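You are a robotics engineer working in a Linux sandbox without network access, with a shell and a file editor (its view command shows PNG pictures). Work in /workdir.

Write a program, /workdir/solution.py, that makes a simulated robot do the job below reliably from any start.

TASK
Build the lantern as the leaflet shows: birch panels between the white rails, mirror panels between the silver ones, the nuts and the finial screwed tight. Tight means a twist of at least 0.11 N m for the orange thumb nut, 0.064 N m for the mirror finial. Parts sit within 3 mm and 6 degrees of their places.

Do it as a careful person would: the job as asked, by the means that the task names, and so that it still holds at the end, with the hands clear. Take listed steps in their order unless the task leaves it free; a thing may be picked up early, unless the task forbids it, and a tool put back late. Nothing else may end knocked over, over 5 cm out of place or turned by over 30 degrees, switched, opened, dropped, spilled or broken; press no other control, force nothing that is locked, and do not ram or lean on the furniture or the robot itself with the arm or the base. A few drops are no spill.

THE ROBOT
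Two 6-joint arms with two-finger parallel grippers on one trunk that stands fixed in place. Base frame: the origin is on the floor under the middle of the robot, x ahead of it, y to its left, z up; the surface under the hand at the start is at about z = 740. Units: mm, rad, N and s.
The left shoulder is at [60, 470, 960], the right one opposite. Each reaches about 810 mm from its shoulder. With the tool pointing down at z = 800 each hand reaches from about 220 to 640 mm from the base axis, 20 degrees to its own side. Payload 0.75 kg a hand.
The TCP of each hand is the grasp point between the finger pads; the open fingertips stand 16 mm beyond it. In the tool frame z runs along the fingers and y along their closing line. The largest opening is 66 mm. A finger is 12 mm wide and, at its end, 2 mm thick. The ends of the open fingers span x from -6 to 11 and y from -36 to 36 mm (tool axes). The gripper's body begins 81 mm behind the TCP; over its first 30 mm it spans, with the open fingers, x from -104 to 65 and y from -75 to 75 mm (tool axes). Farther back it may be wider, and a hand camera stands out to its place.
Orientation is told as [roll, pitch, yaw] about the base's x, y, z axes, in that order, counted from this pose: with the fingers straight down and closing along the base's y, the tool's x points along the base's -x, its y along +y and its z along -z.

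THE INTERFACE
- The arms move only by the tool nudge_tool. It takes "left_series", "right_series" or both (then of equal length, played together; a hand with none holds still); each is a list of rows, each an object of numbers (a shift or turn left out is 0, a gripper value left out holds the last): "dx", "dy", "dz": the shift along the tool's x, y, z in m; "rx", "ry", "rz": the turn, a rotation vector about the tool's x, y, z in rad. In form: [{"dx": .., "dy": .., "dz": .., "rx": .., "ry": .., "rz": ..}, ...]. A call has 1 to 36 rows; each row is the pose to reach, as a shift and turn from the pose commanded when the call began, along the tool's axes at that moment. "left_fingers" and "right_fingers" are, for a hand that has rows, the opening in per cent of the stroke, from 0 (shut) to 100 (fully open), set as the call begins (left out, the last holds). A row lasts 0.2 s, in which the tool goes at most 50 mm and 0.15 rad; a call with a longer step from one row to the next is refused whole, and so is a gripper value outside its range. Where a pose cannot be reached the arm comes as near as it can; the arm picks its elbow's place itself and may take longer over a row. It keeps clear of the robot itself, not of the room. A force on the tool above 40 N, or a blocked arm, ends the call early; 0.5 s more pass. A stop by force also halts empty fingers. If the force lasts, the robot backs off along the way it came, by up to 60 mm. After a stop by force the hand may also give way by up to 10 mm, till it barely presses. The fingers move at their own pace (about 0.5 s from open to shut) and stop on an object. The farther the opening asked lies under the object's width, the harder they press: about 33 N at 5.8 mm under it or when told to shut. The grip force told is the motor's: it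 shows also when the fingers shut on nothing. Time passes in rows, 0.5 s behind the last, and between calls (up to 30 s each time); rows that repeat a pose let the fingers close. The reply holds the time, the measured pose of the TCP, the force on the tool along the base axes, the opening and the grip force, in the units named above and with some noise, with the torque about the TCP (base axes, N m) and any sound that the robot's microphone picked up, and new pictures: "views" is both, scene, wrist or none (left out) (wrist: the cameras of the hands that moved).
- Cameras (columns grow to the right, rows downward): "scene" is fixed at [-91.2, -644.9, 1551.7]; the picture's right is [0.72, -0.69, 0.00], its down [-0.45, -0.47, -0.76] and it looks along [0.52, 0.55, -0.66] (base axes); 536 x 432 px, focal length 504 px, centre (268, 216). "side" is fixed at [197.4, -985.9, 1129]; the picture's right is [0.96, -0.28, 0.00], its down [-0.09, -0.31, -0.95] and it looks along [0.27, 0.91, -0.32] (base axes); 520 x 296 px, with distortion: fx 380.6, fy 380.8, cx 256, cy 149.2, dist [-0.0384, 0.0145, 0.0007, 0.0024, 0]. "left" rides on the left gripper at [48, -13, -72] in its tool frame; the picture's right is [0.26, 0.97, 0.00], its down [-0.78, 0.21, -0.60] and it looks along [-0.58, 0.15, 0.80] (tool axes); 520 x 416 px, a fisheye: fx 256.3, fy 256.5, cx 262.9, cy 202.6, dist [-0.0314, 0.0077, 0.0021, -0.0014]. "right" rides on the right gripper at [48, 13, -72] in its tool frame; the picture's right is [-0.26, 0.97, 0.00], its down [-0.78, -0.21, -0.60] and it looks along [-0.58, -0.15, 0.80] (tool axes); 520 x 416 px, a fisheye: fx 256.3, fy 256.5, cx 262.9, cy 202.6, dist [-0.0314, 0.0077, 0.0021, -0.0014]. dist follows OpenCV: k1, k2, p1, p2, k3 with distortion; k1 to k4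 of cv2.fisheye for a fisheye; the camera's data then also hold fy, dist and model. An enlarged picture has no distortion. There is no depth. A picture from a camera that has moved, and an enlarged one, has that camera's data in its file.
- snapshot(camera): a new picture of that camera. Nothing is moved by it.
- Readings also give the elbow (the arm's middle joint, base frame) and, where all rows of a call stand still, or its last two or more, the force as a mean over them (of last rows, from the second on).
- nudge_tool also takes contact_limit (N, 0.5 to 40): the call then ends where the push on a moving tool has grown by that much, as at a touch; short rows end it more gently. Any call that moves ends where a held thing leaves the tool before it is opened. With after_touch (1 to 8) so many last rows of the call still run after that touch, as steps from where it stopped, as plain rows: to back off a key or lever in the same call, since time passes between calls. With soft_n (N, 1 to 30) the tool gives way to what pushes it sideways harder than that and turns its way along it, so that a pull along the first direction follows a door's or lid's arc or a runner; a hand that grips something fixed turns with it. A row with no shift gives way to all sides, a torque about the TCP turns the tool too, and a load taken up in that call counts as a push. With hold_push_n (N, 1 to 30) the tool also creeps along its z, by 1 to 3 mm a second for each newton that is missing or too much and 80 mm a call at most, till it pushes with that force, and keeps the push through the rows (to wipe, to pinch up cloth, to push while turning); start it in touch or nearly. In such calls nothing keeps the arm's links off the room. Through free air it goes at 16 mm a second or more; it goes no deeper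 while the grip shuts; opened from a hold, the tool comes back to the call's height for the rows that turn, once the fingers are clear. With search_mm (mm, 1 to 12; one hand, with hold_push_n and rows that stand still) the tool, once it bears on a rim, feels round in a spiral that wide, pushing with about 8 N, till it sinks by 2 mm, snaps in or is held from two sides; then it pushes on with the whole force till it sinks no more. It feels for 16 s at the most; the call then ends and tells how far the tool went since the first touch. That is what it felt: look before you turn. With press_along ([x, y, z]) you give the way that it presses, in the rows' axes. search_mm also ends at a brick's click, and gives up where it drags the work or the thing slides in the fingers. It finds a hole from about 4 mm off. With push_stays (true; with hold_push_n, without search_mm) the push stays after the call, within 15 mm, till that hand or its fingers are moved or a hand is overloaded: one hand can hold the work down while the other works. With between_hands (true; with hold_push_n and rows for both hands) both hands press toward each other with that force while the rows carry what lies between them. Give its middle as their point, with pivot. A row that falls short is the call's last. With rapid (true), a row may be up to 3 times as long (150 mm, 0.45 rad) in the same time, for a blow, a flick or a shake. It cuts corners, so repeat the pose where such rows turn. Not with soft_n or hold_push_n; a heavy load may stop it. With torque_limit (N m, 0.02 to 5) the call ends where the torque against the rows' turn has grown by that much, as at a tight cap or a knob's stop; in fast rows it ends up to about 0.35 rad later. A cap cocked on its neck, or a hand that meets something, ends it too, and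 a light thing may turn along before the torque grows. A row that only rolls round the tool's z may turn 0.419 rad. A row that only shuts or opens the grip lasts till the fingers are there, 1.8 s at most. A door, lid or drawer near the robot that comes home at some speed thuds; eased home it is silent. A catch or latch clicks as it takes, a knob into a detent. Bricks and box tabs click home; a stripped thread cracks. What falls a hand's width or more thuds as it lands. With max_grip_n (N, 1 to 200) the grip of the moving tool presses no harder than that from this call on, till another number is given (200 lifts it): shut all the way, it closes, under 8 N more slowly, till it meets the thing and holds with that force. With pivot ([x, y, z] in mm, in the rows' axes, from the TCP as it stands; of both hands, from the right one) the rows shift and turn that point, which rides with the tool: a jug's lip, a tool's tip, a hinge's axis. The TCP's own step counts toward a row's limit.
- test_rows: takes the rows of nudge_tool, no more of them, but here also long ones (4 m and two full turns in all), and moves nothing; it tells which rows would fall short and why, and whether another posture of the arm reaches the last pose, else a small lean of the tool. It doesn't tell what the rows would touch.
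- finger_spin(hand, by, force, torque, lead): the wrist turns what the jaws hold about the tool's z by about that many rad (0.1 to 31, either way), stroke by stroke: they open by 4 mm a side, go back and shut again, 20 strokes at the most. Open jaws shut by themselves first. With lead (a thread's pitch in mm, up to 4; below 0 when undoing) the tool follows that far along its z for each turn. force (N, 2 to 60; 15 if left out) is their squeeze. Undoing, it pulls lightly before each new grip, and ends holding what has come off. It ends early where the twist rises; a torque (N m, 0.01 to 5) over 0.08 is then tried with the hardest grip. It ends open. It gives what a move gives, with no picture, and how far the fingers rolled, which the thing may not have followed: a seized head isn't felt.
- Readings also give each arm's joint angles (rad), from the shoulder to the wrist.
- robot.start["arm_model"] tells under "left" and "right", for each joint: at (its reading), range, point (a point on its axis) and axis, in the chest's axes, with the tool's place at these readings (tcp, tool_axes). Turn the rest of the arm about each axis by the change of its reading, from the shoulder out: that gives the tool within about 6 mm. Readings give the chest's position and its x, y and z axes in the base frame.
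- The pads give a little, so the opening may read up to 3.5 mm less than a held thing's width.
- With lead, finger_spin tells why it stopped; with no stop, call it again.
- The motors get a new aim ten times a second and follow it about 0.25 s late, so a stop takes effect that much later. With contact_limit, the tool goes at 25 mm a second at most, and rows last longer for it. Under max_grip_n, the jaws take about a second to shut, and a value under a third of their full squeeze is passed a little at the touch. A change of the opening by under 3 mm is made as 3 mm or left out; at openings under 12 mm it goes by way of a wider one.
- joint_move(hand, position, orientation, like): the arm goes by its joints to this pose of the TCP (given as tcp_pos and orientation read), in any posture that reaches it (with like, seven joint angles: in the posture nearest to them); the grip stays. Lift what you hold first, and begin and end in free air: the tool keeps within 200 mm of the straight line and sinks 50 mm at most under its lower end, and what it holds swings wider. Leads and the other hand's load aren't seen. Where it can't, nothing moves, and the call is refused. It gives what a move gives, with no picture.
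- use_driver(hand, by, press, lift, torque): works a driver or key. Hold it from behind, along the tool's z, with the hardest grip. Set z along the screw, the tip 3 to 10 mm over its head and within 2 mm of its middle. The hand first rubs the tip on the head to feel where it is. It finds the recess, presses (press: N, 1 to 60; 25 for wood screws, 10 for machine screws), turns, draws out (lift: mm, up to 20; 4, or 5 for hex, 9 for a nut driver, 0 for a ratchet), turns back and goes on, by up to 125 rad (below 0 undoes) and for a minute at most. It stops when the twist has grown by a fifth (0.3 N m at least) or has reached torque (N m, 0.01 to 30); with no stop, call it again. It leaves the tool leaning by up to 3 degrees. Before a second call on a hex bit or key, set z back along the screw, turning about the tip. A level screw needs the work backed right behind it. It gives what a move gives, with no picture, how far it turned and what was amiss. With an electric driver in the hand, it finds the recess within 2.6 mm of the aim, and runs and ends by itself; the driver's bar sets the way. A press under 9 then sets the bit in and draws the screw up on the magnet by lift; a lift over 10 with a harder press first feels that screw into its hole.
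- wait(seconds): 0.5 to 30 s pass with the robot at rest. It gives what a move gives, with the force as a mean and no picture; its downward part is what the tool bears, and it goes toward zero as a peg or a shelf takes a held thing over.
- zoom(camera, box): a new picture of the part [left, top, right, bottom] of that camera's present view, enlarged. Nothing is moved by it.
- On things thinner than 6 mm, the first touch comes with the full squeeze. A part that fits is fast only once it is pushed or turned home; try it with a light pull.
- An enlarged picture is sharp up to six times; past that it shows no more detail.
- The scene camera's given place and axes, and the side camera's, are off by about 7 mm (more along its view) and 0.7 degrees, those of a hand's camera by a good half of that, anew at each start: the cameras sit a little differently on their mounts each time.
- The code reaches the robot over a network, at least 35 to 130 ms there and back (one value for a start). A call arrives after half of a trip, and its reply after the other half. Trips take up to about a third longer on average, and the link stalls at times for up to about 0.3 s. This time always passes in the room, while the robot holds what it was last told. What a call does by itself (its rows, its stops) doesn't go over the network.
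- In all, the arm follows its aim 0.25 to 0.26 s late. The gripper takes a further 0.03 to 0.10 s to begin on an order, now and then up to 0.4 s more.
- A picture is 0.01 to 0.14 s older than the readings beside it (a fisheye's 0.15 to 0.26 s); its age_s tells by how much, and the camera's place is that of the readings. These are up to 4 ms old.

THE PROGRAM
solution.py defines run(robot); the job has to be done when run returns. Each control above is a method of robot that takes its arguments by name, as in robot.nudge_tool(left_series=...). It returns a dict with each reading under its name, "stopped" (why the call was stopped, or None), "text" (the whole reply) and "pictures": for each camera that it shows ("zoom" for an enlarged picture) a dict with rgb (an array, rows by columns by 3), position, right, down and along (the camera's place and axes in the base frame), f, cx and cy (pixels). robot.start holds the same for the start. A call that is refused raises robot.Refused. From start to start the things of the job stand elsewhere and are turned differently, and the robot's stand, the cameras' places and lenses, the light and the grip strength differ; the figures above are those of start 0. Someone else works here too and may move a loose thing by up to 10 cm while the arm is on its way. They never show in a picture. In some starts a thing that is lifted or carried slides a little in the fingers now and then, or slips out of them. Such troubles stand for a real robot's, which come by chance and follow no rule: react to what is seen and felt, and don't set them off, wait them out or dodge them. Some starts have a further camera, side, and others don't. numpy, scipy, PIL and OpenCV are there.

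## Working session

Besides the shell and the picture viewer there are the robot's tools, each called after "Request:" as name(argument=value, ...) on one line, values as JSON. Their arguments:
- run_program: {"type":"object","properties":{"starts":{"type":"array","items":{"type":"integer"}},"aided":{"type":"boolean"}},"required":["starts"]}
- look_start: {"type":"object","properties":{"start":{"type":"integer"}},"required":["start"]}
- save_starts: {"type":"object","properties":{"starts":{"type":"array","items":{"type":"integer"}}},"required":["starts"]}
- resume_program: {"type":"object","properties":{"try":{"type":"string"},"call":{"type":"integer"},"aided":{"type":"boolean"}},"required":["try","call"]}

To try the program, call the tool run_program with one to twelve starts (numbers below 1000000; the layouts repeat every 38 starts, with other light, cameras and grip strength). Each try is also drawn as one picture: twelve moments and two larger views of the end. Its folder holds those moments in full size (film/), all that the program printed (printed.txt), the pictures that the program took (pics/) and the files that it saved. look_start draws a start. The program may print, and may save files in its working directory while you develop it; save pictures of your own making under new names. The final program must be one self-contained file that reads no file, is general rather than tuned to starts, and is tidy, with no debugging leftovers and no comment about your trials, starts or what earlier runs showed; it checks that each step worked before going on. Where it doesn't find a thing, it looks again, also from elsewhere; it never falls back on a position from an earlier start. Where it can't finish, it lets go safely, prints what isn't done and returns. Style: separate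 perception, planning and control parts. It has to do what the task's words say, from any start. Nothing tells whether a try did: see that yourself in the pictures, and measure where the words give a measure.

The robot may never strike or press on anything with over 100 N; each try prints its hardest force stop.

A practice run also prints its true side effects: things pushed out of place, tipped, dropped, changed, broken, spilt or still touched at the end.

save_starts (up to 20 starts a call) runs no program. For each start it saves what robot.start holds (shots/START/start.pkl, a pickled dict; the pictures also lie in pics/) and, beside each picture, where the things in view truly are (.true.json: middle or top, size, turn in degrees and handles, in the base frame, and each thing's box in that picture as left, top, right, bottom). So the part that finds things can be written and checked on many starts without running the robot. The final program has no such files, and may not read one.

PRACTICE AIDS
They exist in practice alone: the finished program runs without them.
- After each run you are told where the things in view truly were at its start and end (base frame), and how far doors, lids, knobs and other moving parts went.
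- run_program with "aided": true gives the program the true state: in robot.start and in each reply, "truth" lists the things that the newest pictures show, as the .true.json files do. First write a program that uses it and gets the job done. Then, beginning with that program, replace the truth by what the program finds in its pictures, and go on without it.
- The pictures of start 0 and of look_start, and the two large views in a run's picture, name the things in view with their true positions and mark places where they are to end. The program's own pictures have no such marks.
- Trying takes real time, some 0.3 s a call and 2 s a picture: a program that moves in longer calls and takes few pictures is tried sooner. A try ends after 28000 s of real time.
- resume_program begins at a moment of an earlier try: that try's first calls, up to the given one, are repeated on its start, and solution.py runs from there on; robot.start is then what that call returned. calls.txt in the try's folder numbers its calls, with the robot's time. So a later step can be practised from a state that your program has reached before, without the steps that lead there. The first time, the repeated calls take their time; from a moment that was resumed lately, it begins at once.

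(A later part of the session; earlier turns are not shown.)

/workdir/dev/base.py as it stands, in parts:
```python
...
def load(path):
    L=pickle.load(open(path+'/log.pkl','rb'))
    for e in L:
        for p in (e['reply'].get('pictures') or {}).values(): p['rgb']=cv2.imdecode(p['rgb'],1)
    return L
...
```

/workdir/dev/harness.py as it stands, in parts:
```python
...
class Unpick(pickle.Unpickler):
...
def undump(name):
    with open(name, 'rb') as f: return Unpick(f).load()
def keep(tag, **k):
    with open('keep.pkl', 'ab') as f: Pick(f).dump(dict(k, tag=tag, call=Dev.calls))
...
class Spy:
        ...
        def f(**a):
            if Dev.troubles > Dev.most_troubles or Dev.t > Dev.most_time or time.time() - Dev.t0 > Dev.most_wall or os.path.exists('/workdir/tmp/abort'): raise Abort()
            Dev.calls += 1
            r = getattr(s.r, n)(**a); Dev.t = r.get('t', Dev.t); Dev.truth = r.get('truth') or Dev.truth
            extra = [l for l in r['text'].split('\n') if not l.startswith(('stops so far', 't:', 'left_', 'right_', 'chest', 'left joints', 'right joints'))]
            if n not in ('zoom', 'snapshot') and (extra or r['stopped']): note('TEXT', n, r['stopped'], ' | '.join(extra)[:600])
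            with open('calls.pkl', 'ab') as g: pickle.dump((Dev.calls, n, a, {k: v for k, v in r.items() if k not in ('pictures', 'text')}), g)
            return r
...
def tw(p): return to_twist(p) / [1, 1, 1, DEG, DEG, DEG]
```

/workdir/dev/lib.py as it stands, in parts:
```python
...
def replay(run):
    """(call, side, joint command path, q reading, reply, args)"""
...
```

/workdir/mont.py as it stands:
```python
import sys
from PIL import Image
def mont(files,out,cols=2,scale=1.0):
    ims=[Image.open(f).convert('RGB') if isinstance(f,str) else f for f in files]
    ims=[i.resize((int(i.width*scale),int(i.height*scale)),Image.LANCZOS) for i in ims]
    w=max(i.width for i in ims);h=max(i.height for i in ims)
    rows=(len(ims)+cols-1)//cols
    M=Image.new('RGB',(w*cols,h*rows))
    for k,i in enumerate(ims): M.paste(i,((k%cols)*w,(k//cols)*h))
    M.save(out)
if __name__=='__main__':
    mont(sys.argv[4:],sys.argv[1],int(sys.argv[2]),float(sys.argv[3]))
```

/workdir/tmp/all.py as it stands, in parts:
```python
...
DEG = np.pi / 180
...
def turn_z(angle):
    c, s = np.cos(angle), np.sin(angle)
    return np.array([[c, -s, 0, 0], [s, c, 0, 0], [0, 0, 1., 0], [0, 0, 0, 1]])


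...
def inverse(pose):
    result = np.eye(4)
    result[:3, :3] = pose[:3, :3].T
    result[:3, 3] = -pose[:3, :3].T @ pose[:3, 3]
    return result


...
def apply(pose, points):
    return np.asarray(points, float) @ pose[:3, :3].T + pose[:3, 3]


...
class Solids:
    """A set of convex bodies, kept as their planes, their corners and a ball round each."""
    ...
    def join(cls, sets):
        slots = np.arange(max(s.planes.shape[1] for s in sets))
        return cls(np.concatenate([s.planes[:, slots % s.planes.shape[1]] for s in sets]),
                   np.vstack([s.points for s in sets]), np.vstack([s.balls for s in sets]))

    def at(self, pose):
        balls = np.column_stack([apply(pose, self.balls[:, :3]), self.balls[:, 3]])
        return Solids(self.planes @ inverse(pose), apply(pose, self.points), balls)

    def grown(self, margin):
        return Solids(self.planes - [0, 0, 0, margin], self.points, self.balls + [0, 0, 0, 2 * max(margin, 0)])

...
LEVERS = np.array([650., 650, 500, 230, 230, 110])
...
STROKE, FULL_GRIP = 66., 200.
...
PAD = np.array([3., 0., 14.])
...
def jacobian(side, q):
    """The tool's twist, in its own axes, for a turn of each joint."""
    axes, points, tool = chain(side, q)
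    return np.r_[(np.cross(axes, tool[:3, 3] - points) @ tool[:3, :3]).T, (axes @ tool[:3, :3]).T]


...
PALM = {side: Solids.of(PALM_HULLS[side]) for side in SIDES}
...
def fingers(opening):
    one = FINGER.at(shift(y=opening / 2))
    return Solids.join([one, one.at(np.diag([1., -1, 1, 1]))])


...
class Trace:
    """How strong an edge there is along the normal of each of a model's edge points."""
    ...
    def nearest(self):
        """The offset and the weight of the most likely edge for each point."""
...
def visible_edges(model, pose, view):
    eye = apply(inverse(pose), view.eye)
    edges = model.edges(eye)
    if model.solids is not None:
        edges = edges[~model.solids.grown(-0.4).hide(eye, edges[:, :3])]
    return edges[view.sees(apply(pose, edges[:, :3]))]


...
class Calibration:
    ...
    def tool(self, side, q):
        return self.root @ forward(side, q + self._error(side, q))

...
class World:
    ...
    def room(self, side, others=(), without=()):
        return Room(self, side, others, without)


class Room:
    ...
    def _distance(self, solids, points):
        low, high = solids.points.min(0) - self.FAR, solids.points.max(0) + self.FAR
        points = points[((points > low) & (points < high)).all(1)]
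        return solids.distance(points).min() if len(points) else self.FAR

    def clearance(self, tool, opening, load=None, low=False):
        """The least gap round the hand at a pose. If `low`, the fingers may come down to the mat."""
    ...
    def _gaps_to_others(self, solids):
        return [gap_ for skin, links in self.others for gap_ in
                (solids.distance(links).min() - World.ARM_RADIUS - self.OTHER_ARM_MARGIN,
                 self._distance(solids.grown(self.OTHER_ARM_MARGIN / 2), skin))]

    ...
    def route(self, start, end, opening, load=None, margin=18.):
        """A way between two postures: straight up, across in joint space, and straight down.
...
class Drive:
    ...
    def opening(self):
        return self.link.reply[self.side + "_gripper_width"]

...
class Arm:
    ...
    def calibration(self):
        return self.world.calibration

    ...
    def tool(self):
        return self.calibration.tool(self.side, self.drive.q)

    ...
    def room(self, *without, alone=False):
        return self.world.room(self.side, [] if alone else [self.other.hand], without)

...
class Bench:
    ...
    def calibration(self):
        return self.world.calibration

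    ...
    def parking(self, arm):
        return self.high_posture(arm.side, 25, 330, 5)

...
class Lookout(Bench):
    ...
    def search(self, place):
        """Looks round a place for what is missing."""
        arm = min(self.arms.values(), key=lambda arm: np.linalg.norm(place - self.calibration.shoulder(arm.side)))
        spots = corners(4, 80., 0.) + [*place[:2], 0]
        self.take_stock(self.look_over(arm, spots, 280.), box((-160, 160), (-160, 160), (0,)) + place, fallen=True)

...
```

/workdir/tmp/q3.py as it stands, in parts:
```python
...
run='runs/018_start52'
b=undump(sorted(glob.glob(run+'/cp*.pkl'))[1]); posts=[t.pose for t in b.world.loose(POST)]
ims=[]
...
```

View /workdir/tmp/a.png

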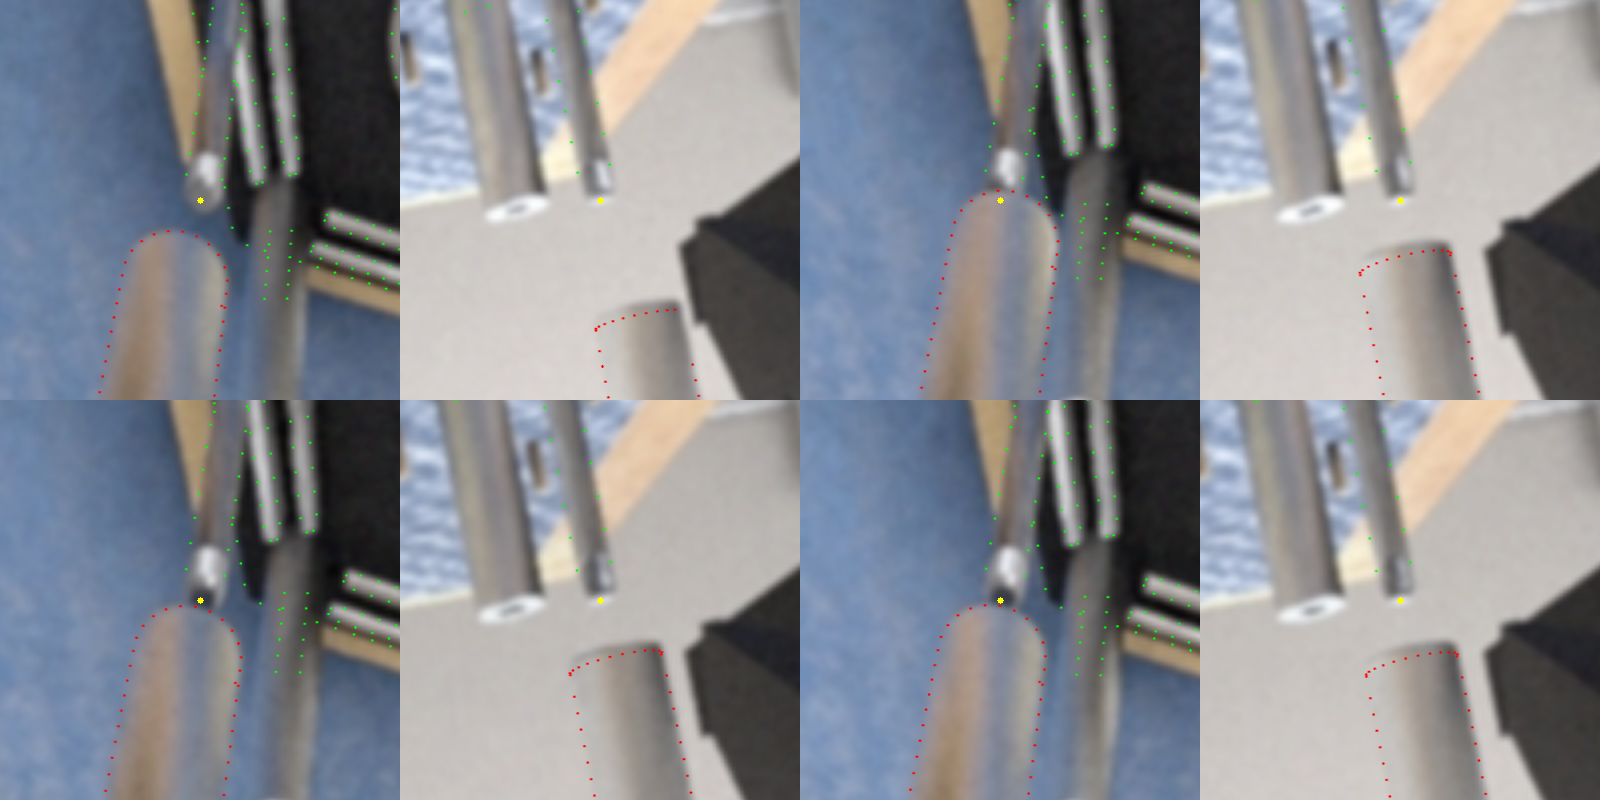

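```bash
cd /workdir && cat > tmp/q5.py <<'EOF'
exec(open('dev/lib.py').read())
import collections,re
R=collections.defaultdict(list)
def stream(run):
    with open(run+'/keep.pkl','rb') as f:
        while f.peek(1):
            try: yield Unpick(f).load()
            except Exception: return
for run in sorted(glob.glob('runs/018_*')):
    for e in stream(run):
        if e['tag']!='held': continue
        k,pose=e['kind'],e['pose']
        for v in e['views']:
            E=visible_edges(k,pose,v)
            if len(E)<10: continue
            T=Trace(v,pose,E,np.zeros((6,6)),5.); off,w=T.nearest()
            own=np.linalg.norm(v.eye-e['tool'][:3,3])<100
            flat=np.abs(E[:,5])<.1
            for z in np.unique(E[flat,2].round(1)):
                m=flat&(E[:,2].round(1)==z)&(w>.3)&(np.abs(T.jacobian[:,2])>.35*T.scale)
                if m.sum()>=4: R[k.name.split()[-1],own,z].append(np.median(off[m]/T.jacobian[m,2]))
            m=~flat&(w>.3)
            if m.sum()>8: R[k.name.split()[-1],own,'side'].append(np.mean(np.clip(off[m]/T.scale,-1.2,1.2)))
for key in sorted(R,key=str): print(key,len(R[key]),np.percentile(R[key],[10,50,90]))
# offsets once caught
for d in sorted(glob.glob('runs/018_*')):
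    out=[]
    for l in open(d+'/log.txt'):
        m=re.search(r'PLAN post (left|right) \S+ (\S+)',l)
        if m: side,tilt=m[1],m[2]
        m=re.search(r'PECK post \(0, 0\) \[(.*?)\] \[(.*?)\]',l)
        if m:
            t=np.array(m[1].split(),float); t=turn_z(60*DEG)[:3,:3]@t
            a=(-45 if side=='left' else 45)*DEG; out.append('%s%s(%.1f,%.1f,%.1f)'%(side[0],tilt[:2],*(turn_z(-a)[:3,:3]@t)))
    print(d[-8:],*out)
EOF
python3 tmp/q5.py
```

```text
('candle', np.False_, 'side') 11 [-0.06 -0.01  0.26]
('candle', np.False_, np.float64(0.0)) 10 [-1.15 -0.76  0.08]
('candle', np.False_, np.float64(52.4)) 11 [0.03 0.56 1.34]
('candle', np.True_, 'side') 11 [-0.04  0.15  0.2 ]
('candle', np.True_, np.float64(0.0)) 5 [0.13 0.21 0.36]
('candle', np.True_, np.float64(52.4)) 11 [-0.25  0.08  0.34]
('finial', np.False_, 'side') 3 [0.17 0.34 0.36]
('finial', np.False_, np.float64(0.0)) 3 [-0.18  0.01  0.69]
('finial', np.False_, np.float64(23.0)) 3 [-0.03  0.04  0.06]
('finial', np.True_, 'side') 3 [-0.33 -0.24 -0.13]
('finial', np.True_, np.float64(0.0)) 3 [-0.02  0.18  0.44]
('finial', np.True_, np.float64(23.0)) 3 [-0.05  0.    0.01]
('frame', np.False_, np.float64(0.0)) 6 [0.11 0.3  0.33]
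('frame', np.False_, np.float64(8.2)) 6 [-0.04  0.04  0.09]
('frame', np.True_, np.float64(0.0)) 6 [-1.8  -0.85 -0.14]
('frame', np.True_, np.float64(8.2)) 6 [-0.16 -0.15 -0.03]
('nut', np.False_, np.float64(0.0)) 13 [-0.09 -0.06  0.  ]
('nut', np.False_, np.float64(14.5)) 13 [0.09 0.62 1.03]
('nut', np.True_, np.float64(0.0)) 12 [-0.72 -0.03  0.05]
('nut', np.True_, np.float64(14.5)) 13 [-0.05  0.1   0.73]
('panel', np.False_, 'side') 40 [-0.24 -0.11  0.02]
('panel', np.False_, np.float64(0.0)) 37 [-0.29 -0.02  0.19]
('panel', np.False_, np.float64(93.0)) 34 [-0.22  0.03  0.76]
('panel', np.True_, 'side') 48 [-0.24 -0.06  0.1 ]
('panel', np.True_, np.float64(0.0)) 1 [0.62 0.62 0.62]
('panel', np.True_, np.float64(93.0)) 16 [-0.73 -0.02  1.43]
('post', np.False_, 'side') 57 [-0.42 -0.09  0.09]
('post', np.False_, np.float64(0.0)) 56 [-1.32 -0.29  0.03]
('post', np.False_, np.float64(94.0)) 45 [-0.41  0.12  0.65]
('post', np.True_, 'side') 57 [-0.13  0.02  0.18]
('post', np.True_, np.float64(0.0)) 40 [-0.51 -0.07  0.21]
('post', np.True_, np.float64(94.0)) 42 [-0.07  0.05  0.25]
('roof', np.False_, 'side') 3 [-0.16 -0.14 -0.06]
('roof', np.False_, np.float64(39.8)) 3 [0.16 0.4  0.56]
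('roof', np.False_, np.float64(8.5)) 3 [-0.    0.08  0.39]
('roof', np.True_, 'side') 3 [-0.06 -0.04  0.01]
('roof', np.True_, np.float64(39.8)) 3 [-0.1   0.09  0.17]
('roof', np.True_, np.float64(8.5)) 3 [-0.07 -0.05 -0.02]
start117 l20(-0.1,-0.5,-4.6) l10(-0.8,-0.4,-3.9) l10(-1.8,0.5,-5.7) l10(-1.6,-0.1,-5.8) l10(-0.2,0.2,-4.6) l10(-0.9,-0.0,-4.7)
start119
start127 l30(0.1,-0.3,-3.3) r30(-0.4,-0.2,-5.1) l20(-0.6,0.1,-6.0) l40(-0.9,0.0,-4.5) l20(-0.6,-0.1,-4.4) l30(-0.8,0.3,-5.3)
start132 l40(-0.9,-0.0,-4.6) r40(-1.0,-0.9,-6.4) l30(-0.9,-0.2,-4.7) l50(-1.5,-0.3,-5.1) l20(-1.3,-0.2,-4.6) l40(-1.1,0.1,-7.0)
start382 l30(-0.7,-0.2,-5.0) r30(0.3,-0.2,-2.7) l20(-1.1,-0.1,-5.9) l40(-2.1,-0.7,-5.1) l20(-1.6,0.1,-4.4) l30(0.5,-0.1,0.9) l30(2.0,0.1,1.6)
start384 l10(-0.4,0.2,-3.1) l20(0.3,-0.4,-4.3) l10(-0.6,-0.6,-5.3) l20(0.1,0.4,-3.8) l10(-1.4,-0.5,-4.9)
start386
start390 l30(-1.5,-0.6,-5.4) r30(-0.7,-0.5,-3.3) l20(0.1,-0.2,-3.6) l40(-0.7,-0.3,-5.2) l20(-1.3,-0.8,-6.4)
_start47 l10(-1.2,0.1,-4.1) l20(-0.7,0.4,-6.6) l10(-0.9,-0.2,-5.0) l20(1.9,-1.0,0.4) l20(-0.8,-0.1,-4.7) l10(-0.2,0.0,-4.6) l10(-1.8,0.2,-5.7)
_start52 r30(-0.5,0.1,-4.7) l40(-0.1,0.1,-5.7) r40(-0.4,0.1,-2.7) l30(-0.9,0.2,-6.2) l40(-0.7,-0.6,-5.1) l20(-1.2,-0.0,-4.8)
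```

```bash
cd /workdir && F='aim|travel|found|cand |anchor|stroke|back|CHECKP|TEXT|watch'; grep -vE "$F" runs/018_start132/log.txt | awk '$1>=648' | cut -c1-130 | head -75; grep -vE "$F" runs/018_start47/log.txt | awk '$1>=829 && $1<930' | cut -c1-130
```

```text
 648 1136.3 gripped 33.70 [-0.35  0.25 -1.51  0.98 -0.09  0.11] 29.70
 655 1152.6 held frame 0.77 387 [ 0.25  0.03 -0.7 ] [0.03 1.08 0.61] [0.11 0.08 0.12]
 665 1164.5 PECK frame (0, 0) [ 0.21 -0.37 -0.2 ] [-1.3  -1.22  0.29]
 668 1166.2 held frame 0.76 396 [0.61 0.02 0.34] [ 1.04 -0.03 -0.12] [0.1  0.07 0.13]
 671 1171.0 PECK frame (0, 0) [ 1.65 -0.97  1.16] [ 0.57 -0.43  0.22]
 674 1172.7 held frame 0.74 394 [-0.09 -0.19  0.21] [-0.34  0.07  0.01] [0.11 0.07 0.13]
 683 1182.9 PECK frame (1, 0) [-0.54 -0.52  0.4 ] [-2.79 -1.3   0.6 ]
 686 1184.8 held frame 0.72 396 [ 0.19 -0.15  0.02] [ 2.02 -0.13  0.  ] [0.1  0.07 0.13]
 691 1191.6 PECK frame (-1, 0) [-0.61  0.53 -6.01] [-1.72 -0.55  0.17]
 692 1193.0 lower 107.60 [0.48 0.25 0.75] [ 0.1  -0.18 -0.17] [8.5, 7.3, 0.5]
 698 1198.1 placed frame 0.80 474 [-0.74  0.09  0.48  0.22 -0.28  0.07] [0.1  0.08 0.17]
 698 1198.1 PLAN nut right 5.06 45.00 True [ -0.   -65.13 119.1 ] 80.00
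 700 1206.1 seen nut 0.68 0.62 62 [ 1.32  0.12  0.7   0.01  0.07 -2.87]
 706 1213.7 gripped 19.60 [ 0.5  -0.8  -0.65 -0.08 -0.45 -0.07] 30.20
 713 1226.9 held nut 0.87 62 [-0.01  0.36  1.24] [0.3  0.97 0.  ] [0.39 0.24 0.13]
 721 1235.9 PECK nut (0, 0) [-0.12 -1.82  1.72] [-0.35  1.32 -0.96]
 724 1237.5 held nut 0.78 60 [-0.53  0.35 -0.16] [0.99 2.22 0.  ] [0.43 0.27 0.13]
 730 1244.9 PECK nut (0, 0) [0.77 1.73 0.27] [-0.08  1.05 -0.12]
 732 1249.2 PULL 0.06
 789 1431.7 twist 0.25 0.04
 791 1437.3 twist 0.41 0.04
 797 1442.3 placed nut 0.84 125 [ 0.29  1.    1.08 -0.34 -0.64 -0.  ] [0.19 0.16 0.14]
 797 1442.3 PLAN nut right 5.44 45.00 True [ 56.4   32.56 119.1 ] 60.00
 800 1453.0 seen nut 0.78 0.71 64 [ 1.6  -0.16  0.86 -0.01  0.12  3.76]
 806 1460.8 gripped 19.80 [-0.39  0.41 -1.92  0.54 -0.46  0.11] 29.70
 813 1475.2 held nut 0.77 71 [ 0.21 -0.01 -0.07] [ 0.59 -0.95  0.  ] [0.32 0.17 0.15]
 817 1481.5 PECK nut (0, 0) [ 0.95 -0.1  -0.42] [0.09 0.88 0.3 ]
 819 1485.5 PULL 0.32
 893 1697.5 twist 0.22 0.03
 895 1702.5 twist 0.33 0.03
 901 1707.7 placed nut 0.78 129 [ 0.49 -0.7   0.6   0.09  0.08 -0.  ] [0.2  0.16 0.17]
 901 1707.7 PLAN nut right 2.47 20.00 True [-56.4   32.56 119.1 ] 130.00
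 903 1712.9 seen nut 0.75 0.70 68 [-0.56 -0.41  0.56  0.05  0.05  5.07]
 912 1723.1 gripped 20.20 [-0.57 -1.19 -1.11 -0.16  0.36  0.12] 30.10
 918 1731.4 held nut 0.86 66 [-1.37 -1.64  1.34] [0.58 3.49 0.01] [0.28 0.21 0.14]
 927 1742.2 PECK nut (0, 0) [-0.56 -0.03 -0.11] [ 0.44  0.76 -0.17]
 929 1745.9 PULL 0.00
 966 1873.7 twist 0.38 0.04
 968 1879.8 twist 0.40 0.04
 974 1884.6 placed nut 0.79 130 [ 0.56  0.46  0.78 -0.12  0.1   0.  ] [0.15 0.13 0.15]
 974 1884.6 PLAN roof right 1.65 30.00 True [  0.64   0.29 113.6 ] 0.00
 976 1888.8 seen roof 0.91 0.89 138 [-1.04  0.34  3.35 -0.12 -0.02  0.17]
 982 1895.9 gripped 22.00 [-0.67 -0.47 -2.1   0.33  0.3  -0.19] 30.30
 988 1905.4 held roof 0.89 173 [ 0.74 -0.43 -1.92] [ 0.56 -0.15  0.11] [0.12 0.11 0.18]
 991 1910.8 PECK roof (0, 0) [-1.24  0.06 -5.29] [-0.74  0.35 -0.29]
 992 1911.9 lower 110.60 [-0.42  0.17 -0.14] [-0.24 -0.13  0.15] [12.5, 11.5, 0.5]
 998 1917.8 placed roof 0.88 246 [-0.59 -0.38  0.08 -0.08 -0.03 -0.03] [0.1  0.1  0.17]
 998 1917.8 PLAN finial right 3.30 40.00 True [  0.21   0.41 153.4 ] 90.00
1000 1924.9 seen finial 0.69 0.53 80 [ 3.56 -0.09  0.45  0.02  0.13  2.99]
1007 1933.9 gripped 23.80 [-1.06 -0.26 -2.18 -0.17  0.55  0.17] 30.10
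1014 1946.8 held finial 0.73 99 [-0.99 -0.27 -0.55] [0.14 0.57 0.54] [0.28 0.14 0.1 ]
1024 1958.7 PECK finial (0, 0) [-0.23  0.11 -0.95] [-0.42  1.26 -1.72]
1026 1962.7 PULL 6.27
1028 1962.7 placed roof 0.80 244 [ 0.05 -0.23  6.73  0.54 -0.56  0.21] [0.09 0.1  0.12]
1084 2177.1 placed finial 0.31 160 [-1.18  0.21  0.5   0.74 -0.51  0.73] [0.24 0.2  0.15]
1086 2184.3 END cpu 256.06 wall 8670.73 rss 422
 829 1540.8 placed nut 0.76 135 [ 0.39  0.02  0.36 -0.12  0.14  0.  ] [0.17 0.14 0.23]
 829 1540.8 PLAN nut right 1.99 20.00 True [-56.4   32.56 119.1 ] 220.00
 831 1547.4 seen nut 0.97 0.94 68 [-0.43  1.26 -0.61  0.01 -0.11 -3.47]
 836 1554.0 gripped 20.20 [ 0.06 -0.1  -1.68 -0.61 -1.32  0.04] 24.40
 842 1564.9 held nut 0.80 70 [ 0.15  1.2  -2.09] [ 0.27 -0.1  -0.  ] [0.41 0.19 0.15]
 851 1575.8 PECK nut (0, 0) [-0.61 -0.83  1.5 ] [0.83 0.03 0.25]
 854 1577.4 held nut 0.82 68 [-0.06  0.3   0.24] [-0.34 -0.16  0.  ] [0.42 0.19 0.14]
 863 1587.2 PECK nut (0, 0) [-0.84 -0.09  1.58] [ 0.49 -0.16 -0.25]
 866 1588.8 held nut 0.89 70 [ 0.06 -0.25 -0.14] [-0.65  0.28  0.01] [0.39 0.18 0.15]
 876 1600.6 PECK nut (1, 0) [-0.24  0.67  0.79] [1.24 0.02 0.41]
 878 1604.3 PULL 0.22
 918 1719.8 twist 0.08 0.16
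 920 1724.9 twist 0.22 0.16
 922 1730.0 twist 0.24 0.16
 928 1735.8 placed nut 0.71 126 [ 0.29 -0.49  0.87  1.25 -1.43  0.  ] [0.21 0.17 0.13]
 928 1735.8 PLAN roof right 0.56 20.00 True [  1.24   0.89 113.6 ] 0.00
```

```bash
cd /workdir && grep " still " runs/018_*/log.txt | awk '{sub("runs/018_start","",$1); sub("/log.txt:","",$1); $3=""; $4=""; printf "%s; ", $0}' | cut -c1-2500; echo; grep -h " placed " runs/018_*/log.txt | awk '{k=$4; m=($5=="panel")?$6:$5; a[k]=a[k]" "m} END{for(k in a) print k": "a[k]}' | cut -c1-420;  grep -h " held " runs/018_*/log.txt | grep -v TEXT | awk '{k=$4; m=($5=="panel")?$6:$5; if(m<0.62) a[k]=a[k]" "m} END{for(k in a) print "held low "k": "a[k]}'; grep -h " seen " runs/018_*/log.txt | awk '{k=$4; m=($5=="panel")?$6:$5; if(m<0.7) a[k]=a[k]" "m} END{for(k in a) print "seen low "k": "a[k]}'
```

```text
390 214   birch panel 0.32 188; 390 298   birch panel 0.32 284; 390 324   birch panel 0.31 283; 390 350   birch panel 0.27 188; 52 457   mirror panel 0.23 188; 52 457   mirror panel 0.28 94; 52 457   mirror panel 0.23 94; 52 471   mirror panel 0.13 94; 

finial:  0.33 0.31 0.43
nut:  0.71 0.85 0.82 0.84 0.78 0.79 0.88 0.76 0.71
mirror:  0.76 0.73 0.78 0.79 0.72 0.71 0.72 0.84 0.76 0.70 0.75 0.74 0.67 0.63
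frame:  0.86 0.80 0.43 0.71
candle:  0.63 0.86 0.87 0.87 0.85 0.96 0.72 0.94 0.84 0.81
birch:  0.75 0.84 0.89 0.95 0.89 0.88 0.71 0.93 0.72 0.12 0.70 0.75 0.66 0.75 0.89 0.70 0.18 0.72 0.73 0.71 0.97
roof:  0.88 0.80 0.88 0.80 0.84 0.70
post:  0.80 0.66 0.70 0.72 0.70 0.68 0.68 0.76 0.80 0.81 0.83 0.70 0.75 0.71 0.75 0.80 0.79 0.72 0.74 0.68 0.75 0.76 0.80 0.51 0.44 0.73 0.79 0.71 0.71 0.70 0.74 0.79 0.77 0.03 0.76 0.78 0.77 0.82 0.85 0.75 0.82 0.79 0.65 0.69 0.75 0.69 0.67 0.77
held low birch:  0.60
seen low finial:  0.69
seen low mirror:  0.63
seen low nut:  0.68
seen low candle:  0.11
seen low birch:  0.57 0.65 0.68
seen low post:  0.67 0.42 0.64 0.08 0.68 0.69 0.64
```

```bash
cd /workdir && F='aim|travel|found|cand |anchor|stroke|back|CHECKP|watch'; grep -vE "$F" runs/018_start132/log.txt | awk '$1>=285 && $1<=490' | grep -E "held|lower -3|placed|PLAN|gripped" | cut -c1-130; grep -B8 -A3 "placed post 0.[04]" runs/018_start390/log.txt | grep -vE "$F" | cut -c1-130
cat > tmp/q2.py <<'EOF'
exec(open('dev/lib.py').read())
run=sys.argv[1]; b=undump(sorted(glob.glob(run+'/cp*.pkl'))[6]); c=b.calibration; lo,hi=int(sys.argv[2]),int(sys.argv[3]); last=None
for n,s,Q,q,r,a in replay(run):
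    if lo<=n<=hi:
        T=c.tool(s,q); print(n,s,len(Q),apply(T,PAD),None if last is None else tw(inverse(last)@T),r[s+'_gripper_width'],r[s+'_force'],r['t']); last=T
EOF
```

```text
 285  461.9 placed post 0.72 194 [-0.21 -0.96  0.08 -0.27 -0.25  0.  ] [0.2  0.15 0.1 ]
 285  461.9 PLAN birch panel left 15.79 20.00 False [-67.22 117.07   0.  ] 0.00
 294  491.9 gripped 4.00 [-0.35  1.11 -0.85  0.49  0.39 -0.2 ] 30.10
 300  501.4 held birch panel 0.81 171 [ 0.3  -1.13 -0.98] [ 0.33 -0.14 -0.83] [0.42 0.5  0.52]
 302  505.7 lower -3.00 [ 0.12 -0.03 -2.05] [-0.03 -0.07 -0.05] [0.6, 0.1, 4.4]
 308  511.0 placed birch panel 0.71 240 [ 0.18 -0.42 -1.32  0.16 -0.09 -0.03] [0.4  0.45 0.47]
 308  511.0 PLAN birch panel right 15.25 60.00 True [ 28.2  -48.84  15.8 ] 0.00
 317  538.2 gripped 4.00 [ 2.22 -1.01  1.2   0.72  0.24 -0.32] 29.60
 323  552.0 held birch panel 0.88 184 [4.66 4.03 0.49] [-0.56 -0.39  0.75] [0.14 0.23 0.21]
 336  565.1 held birch panel 0.89 124 [1.31 0.5  0.14] [-0.9   0.07 -0.3 ] [0.22 0.25 0.24]
 352  581.5 placed birch panel 0.93 126 [ 0.56  0.26  0.17 -0.11 -0.2   0.05] [0.31 0.26 0.22]
 352  581.5 PLAN birch panel left 4.17 20.00 False [-66.97 117.22   0.  ] 0.00
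 362  604.9 gripped 4.00 [ 0.59  0.31  0.18  1.35  0.97 -0.02] 30.10
 368  614.8 held birch panel 0.80 171 [ 0.36 -2.16  0.6 ] [ 0.95 -0.05 -0.81] [0.42 0.51 0.51]
 370  619.2 lower -3.00 [-1.78 -0.64 -2.  ] [ 0.23  0.02 -0.13] [1.1, -0.7, 3.1]
 376  624.5 placed birch panel 0.72 240 [ 0.96 -0.16 -1.28  0.12  0.85  0.37] [0.43 0.46 0.47]
 376  624.5 PLAN birch panel right 3.58 40.00 True [28.2  48.84 15.8 ] 0.00
 391  650.6 PLAN birch panel right 3.52 40.00 True [28.2  48.84 15.8 ] 0.00
 405  682.0 PLAN birch panel left 4.36 20.00 False [ 24.17 169.31   0.  ] 0.00
 414  720.2 gripped 4.00 [-0.95  1.64 -0.81  0.62  0.84  0.08] 29.80
 421  735.0 held birch panel 0.60 178 [ 0.37  0.1  -0.89] [ 0.6  -0.03  1.  ] [0.43 0.45 0.57]
 423  739.3 lower -3.00 [-0.43 -0.34 -1.39] [ 0.01 -0.23  0.18] [0.3, -1.8, 4.3]
 429  745.0 placed birch panel 0.12 240 [-4.48 -1.27 12.04  1.63 -0.47 -0.93] [0.59 0.55 1.  ]
 438  759.3 PLAN birch panel right 3.52 40.00 True [28.2  48.84 15.8 ] 0.00
 447  785.3 gripped 4.00 [-0.7   0.88 -0.67  1.01 -0.2  -0.3 ] 29.80
 453  797.9 held birch panel 0.80 132 [ 2.97 -0.78 -2.01] [0.07 0.42 1.22] [0.21 0.16 0.12]
 463  809.9 placed birch panel 0.70 161 [-0.18  0.98 -0.22 -0.14 -0.26  0.1 ] [0.27 0.15 0.15]
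 463  809.9 PLAN birch panel left 7.83 55.00 False [-157.88   65.75    0.  ] 0.00
 472  858.3 gripped 44.70 [-0.44  0.26 -0.43 -0.73 -1.05  0.28] 29.60
 478  872.1 held birch panel 0.75 183 [ 0.3  -1.94 -3.28] [-0.11 -0.69 -0.  ] [0.48 0.47 0.49]
 480  876.2 lower -3.00 [-1.03  0.2  -1.55] [ 0.13 -0.08 -0.35] [-3.7, 8.3, 4.5]
 486  881.0 placed birch panel 0.75 226 [-0.37 -0.85 -0.4   0.15  0.4  -0.2 ] [0.42 0.47 0.44]
 486  881.0 PLAN birch panel right 3.62 30.00 True [-56.4   0.   15.8] 0.00
 195  306.3 gripped 14.40 [ 0.19  0.04 -0.33 -0.49 -0.76  0.19] 23.40
 198  315.8 DROPPED post [  0.36   6.39 190.09] 19 28
 199  316.7 TEXT nudge_tool None heard: thud, thud
 200  317.7 TROUBLE the post slipped out of the fingers
 206  320.7 placed post 0.03 30 [ 0.19 -0.03  0.    0.09  0.51  0.  ] [0.87 1.   2.  ]
```

```bash
cd /workdir && cat > tmp/q1.py <<'EOF'
exec(open('dev/lib.py').read())
b=undump('runs/018_start119/cp0088.pkl')
r=b.arms['right']; room=r.room(); P=b.parking(r); q0=r.drive.goal
print([round(room.clearance(b.calibration.tool('right',q0+(P-q0)*f),STROKE),1) for f in np.linspace(0,.15,11)], np.abs(P-q0)@LEVERS)
for l in (.03,.06,.12,.25): print(l,room.clearance(b.calibration.tool('right',q0-[0,l,0,0,0,0]),STROKE))
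t=r.tool; palm=PALM['right'].grown(5).at(t); S=Solids.join([palm,fingers(66).at(t)]); print(room._gaps_to_others(S),room._distance(S,room.points))
for m in (18,12,7): print(m,room.route(q0,P,STROKE,None,m) is not None)
EOF
python3 tmp/q1.py; grep -n LEVERS src/*.py | head -2
```

```text
[np.float64(13.0), np.float64(15.5), np.float64(12.7), np.float64(14.7), np.float64(18.8), np.float64(20.0), np.float64(22.4), np.float64(27.0), 30.0, 30.0, 30.0] 1416.6183214453013
0.03 2.3472284649838997
0.06 1.6415679276634592
0.12 2.111362115247033
0.25 30.0
[np.float64(57.51489095163328), np.float64(12.687326602499695)] 49.09361550552637
18 False
12 True
7 True
src/b_robot.py:13:LEVERS = np.array([650., 650, 500, 230, 230, 110])
src/h_world.py:150:            size, done = np.abs(b - a) @ LEVERS, 0.
```

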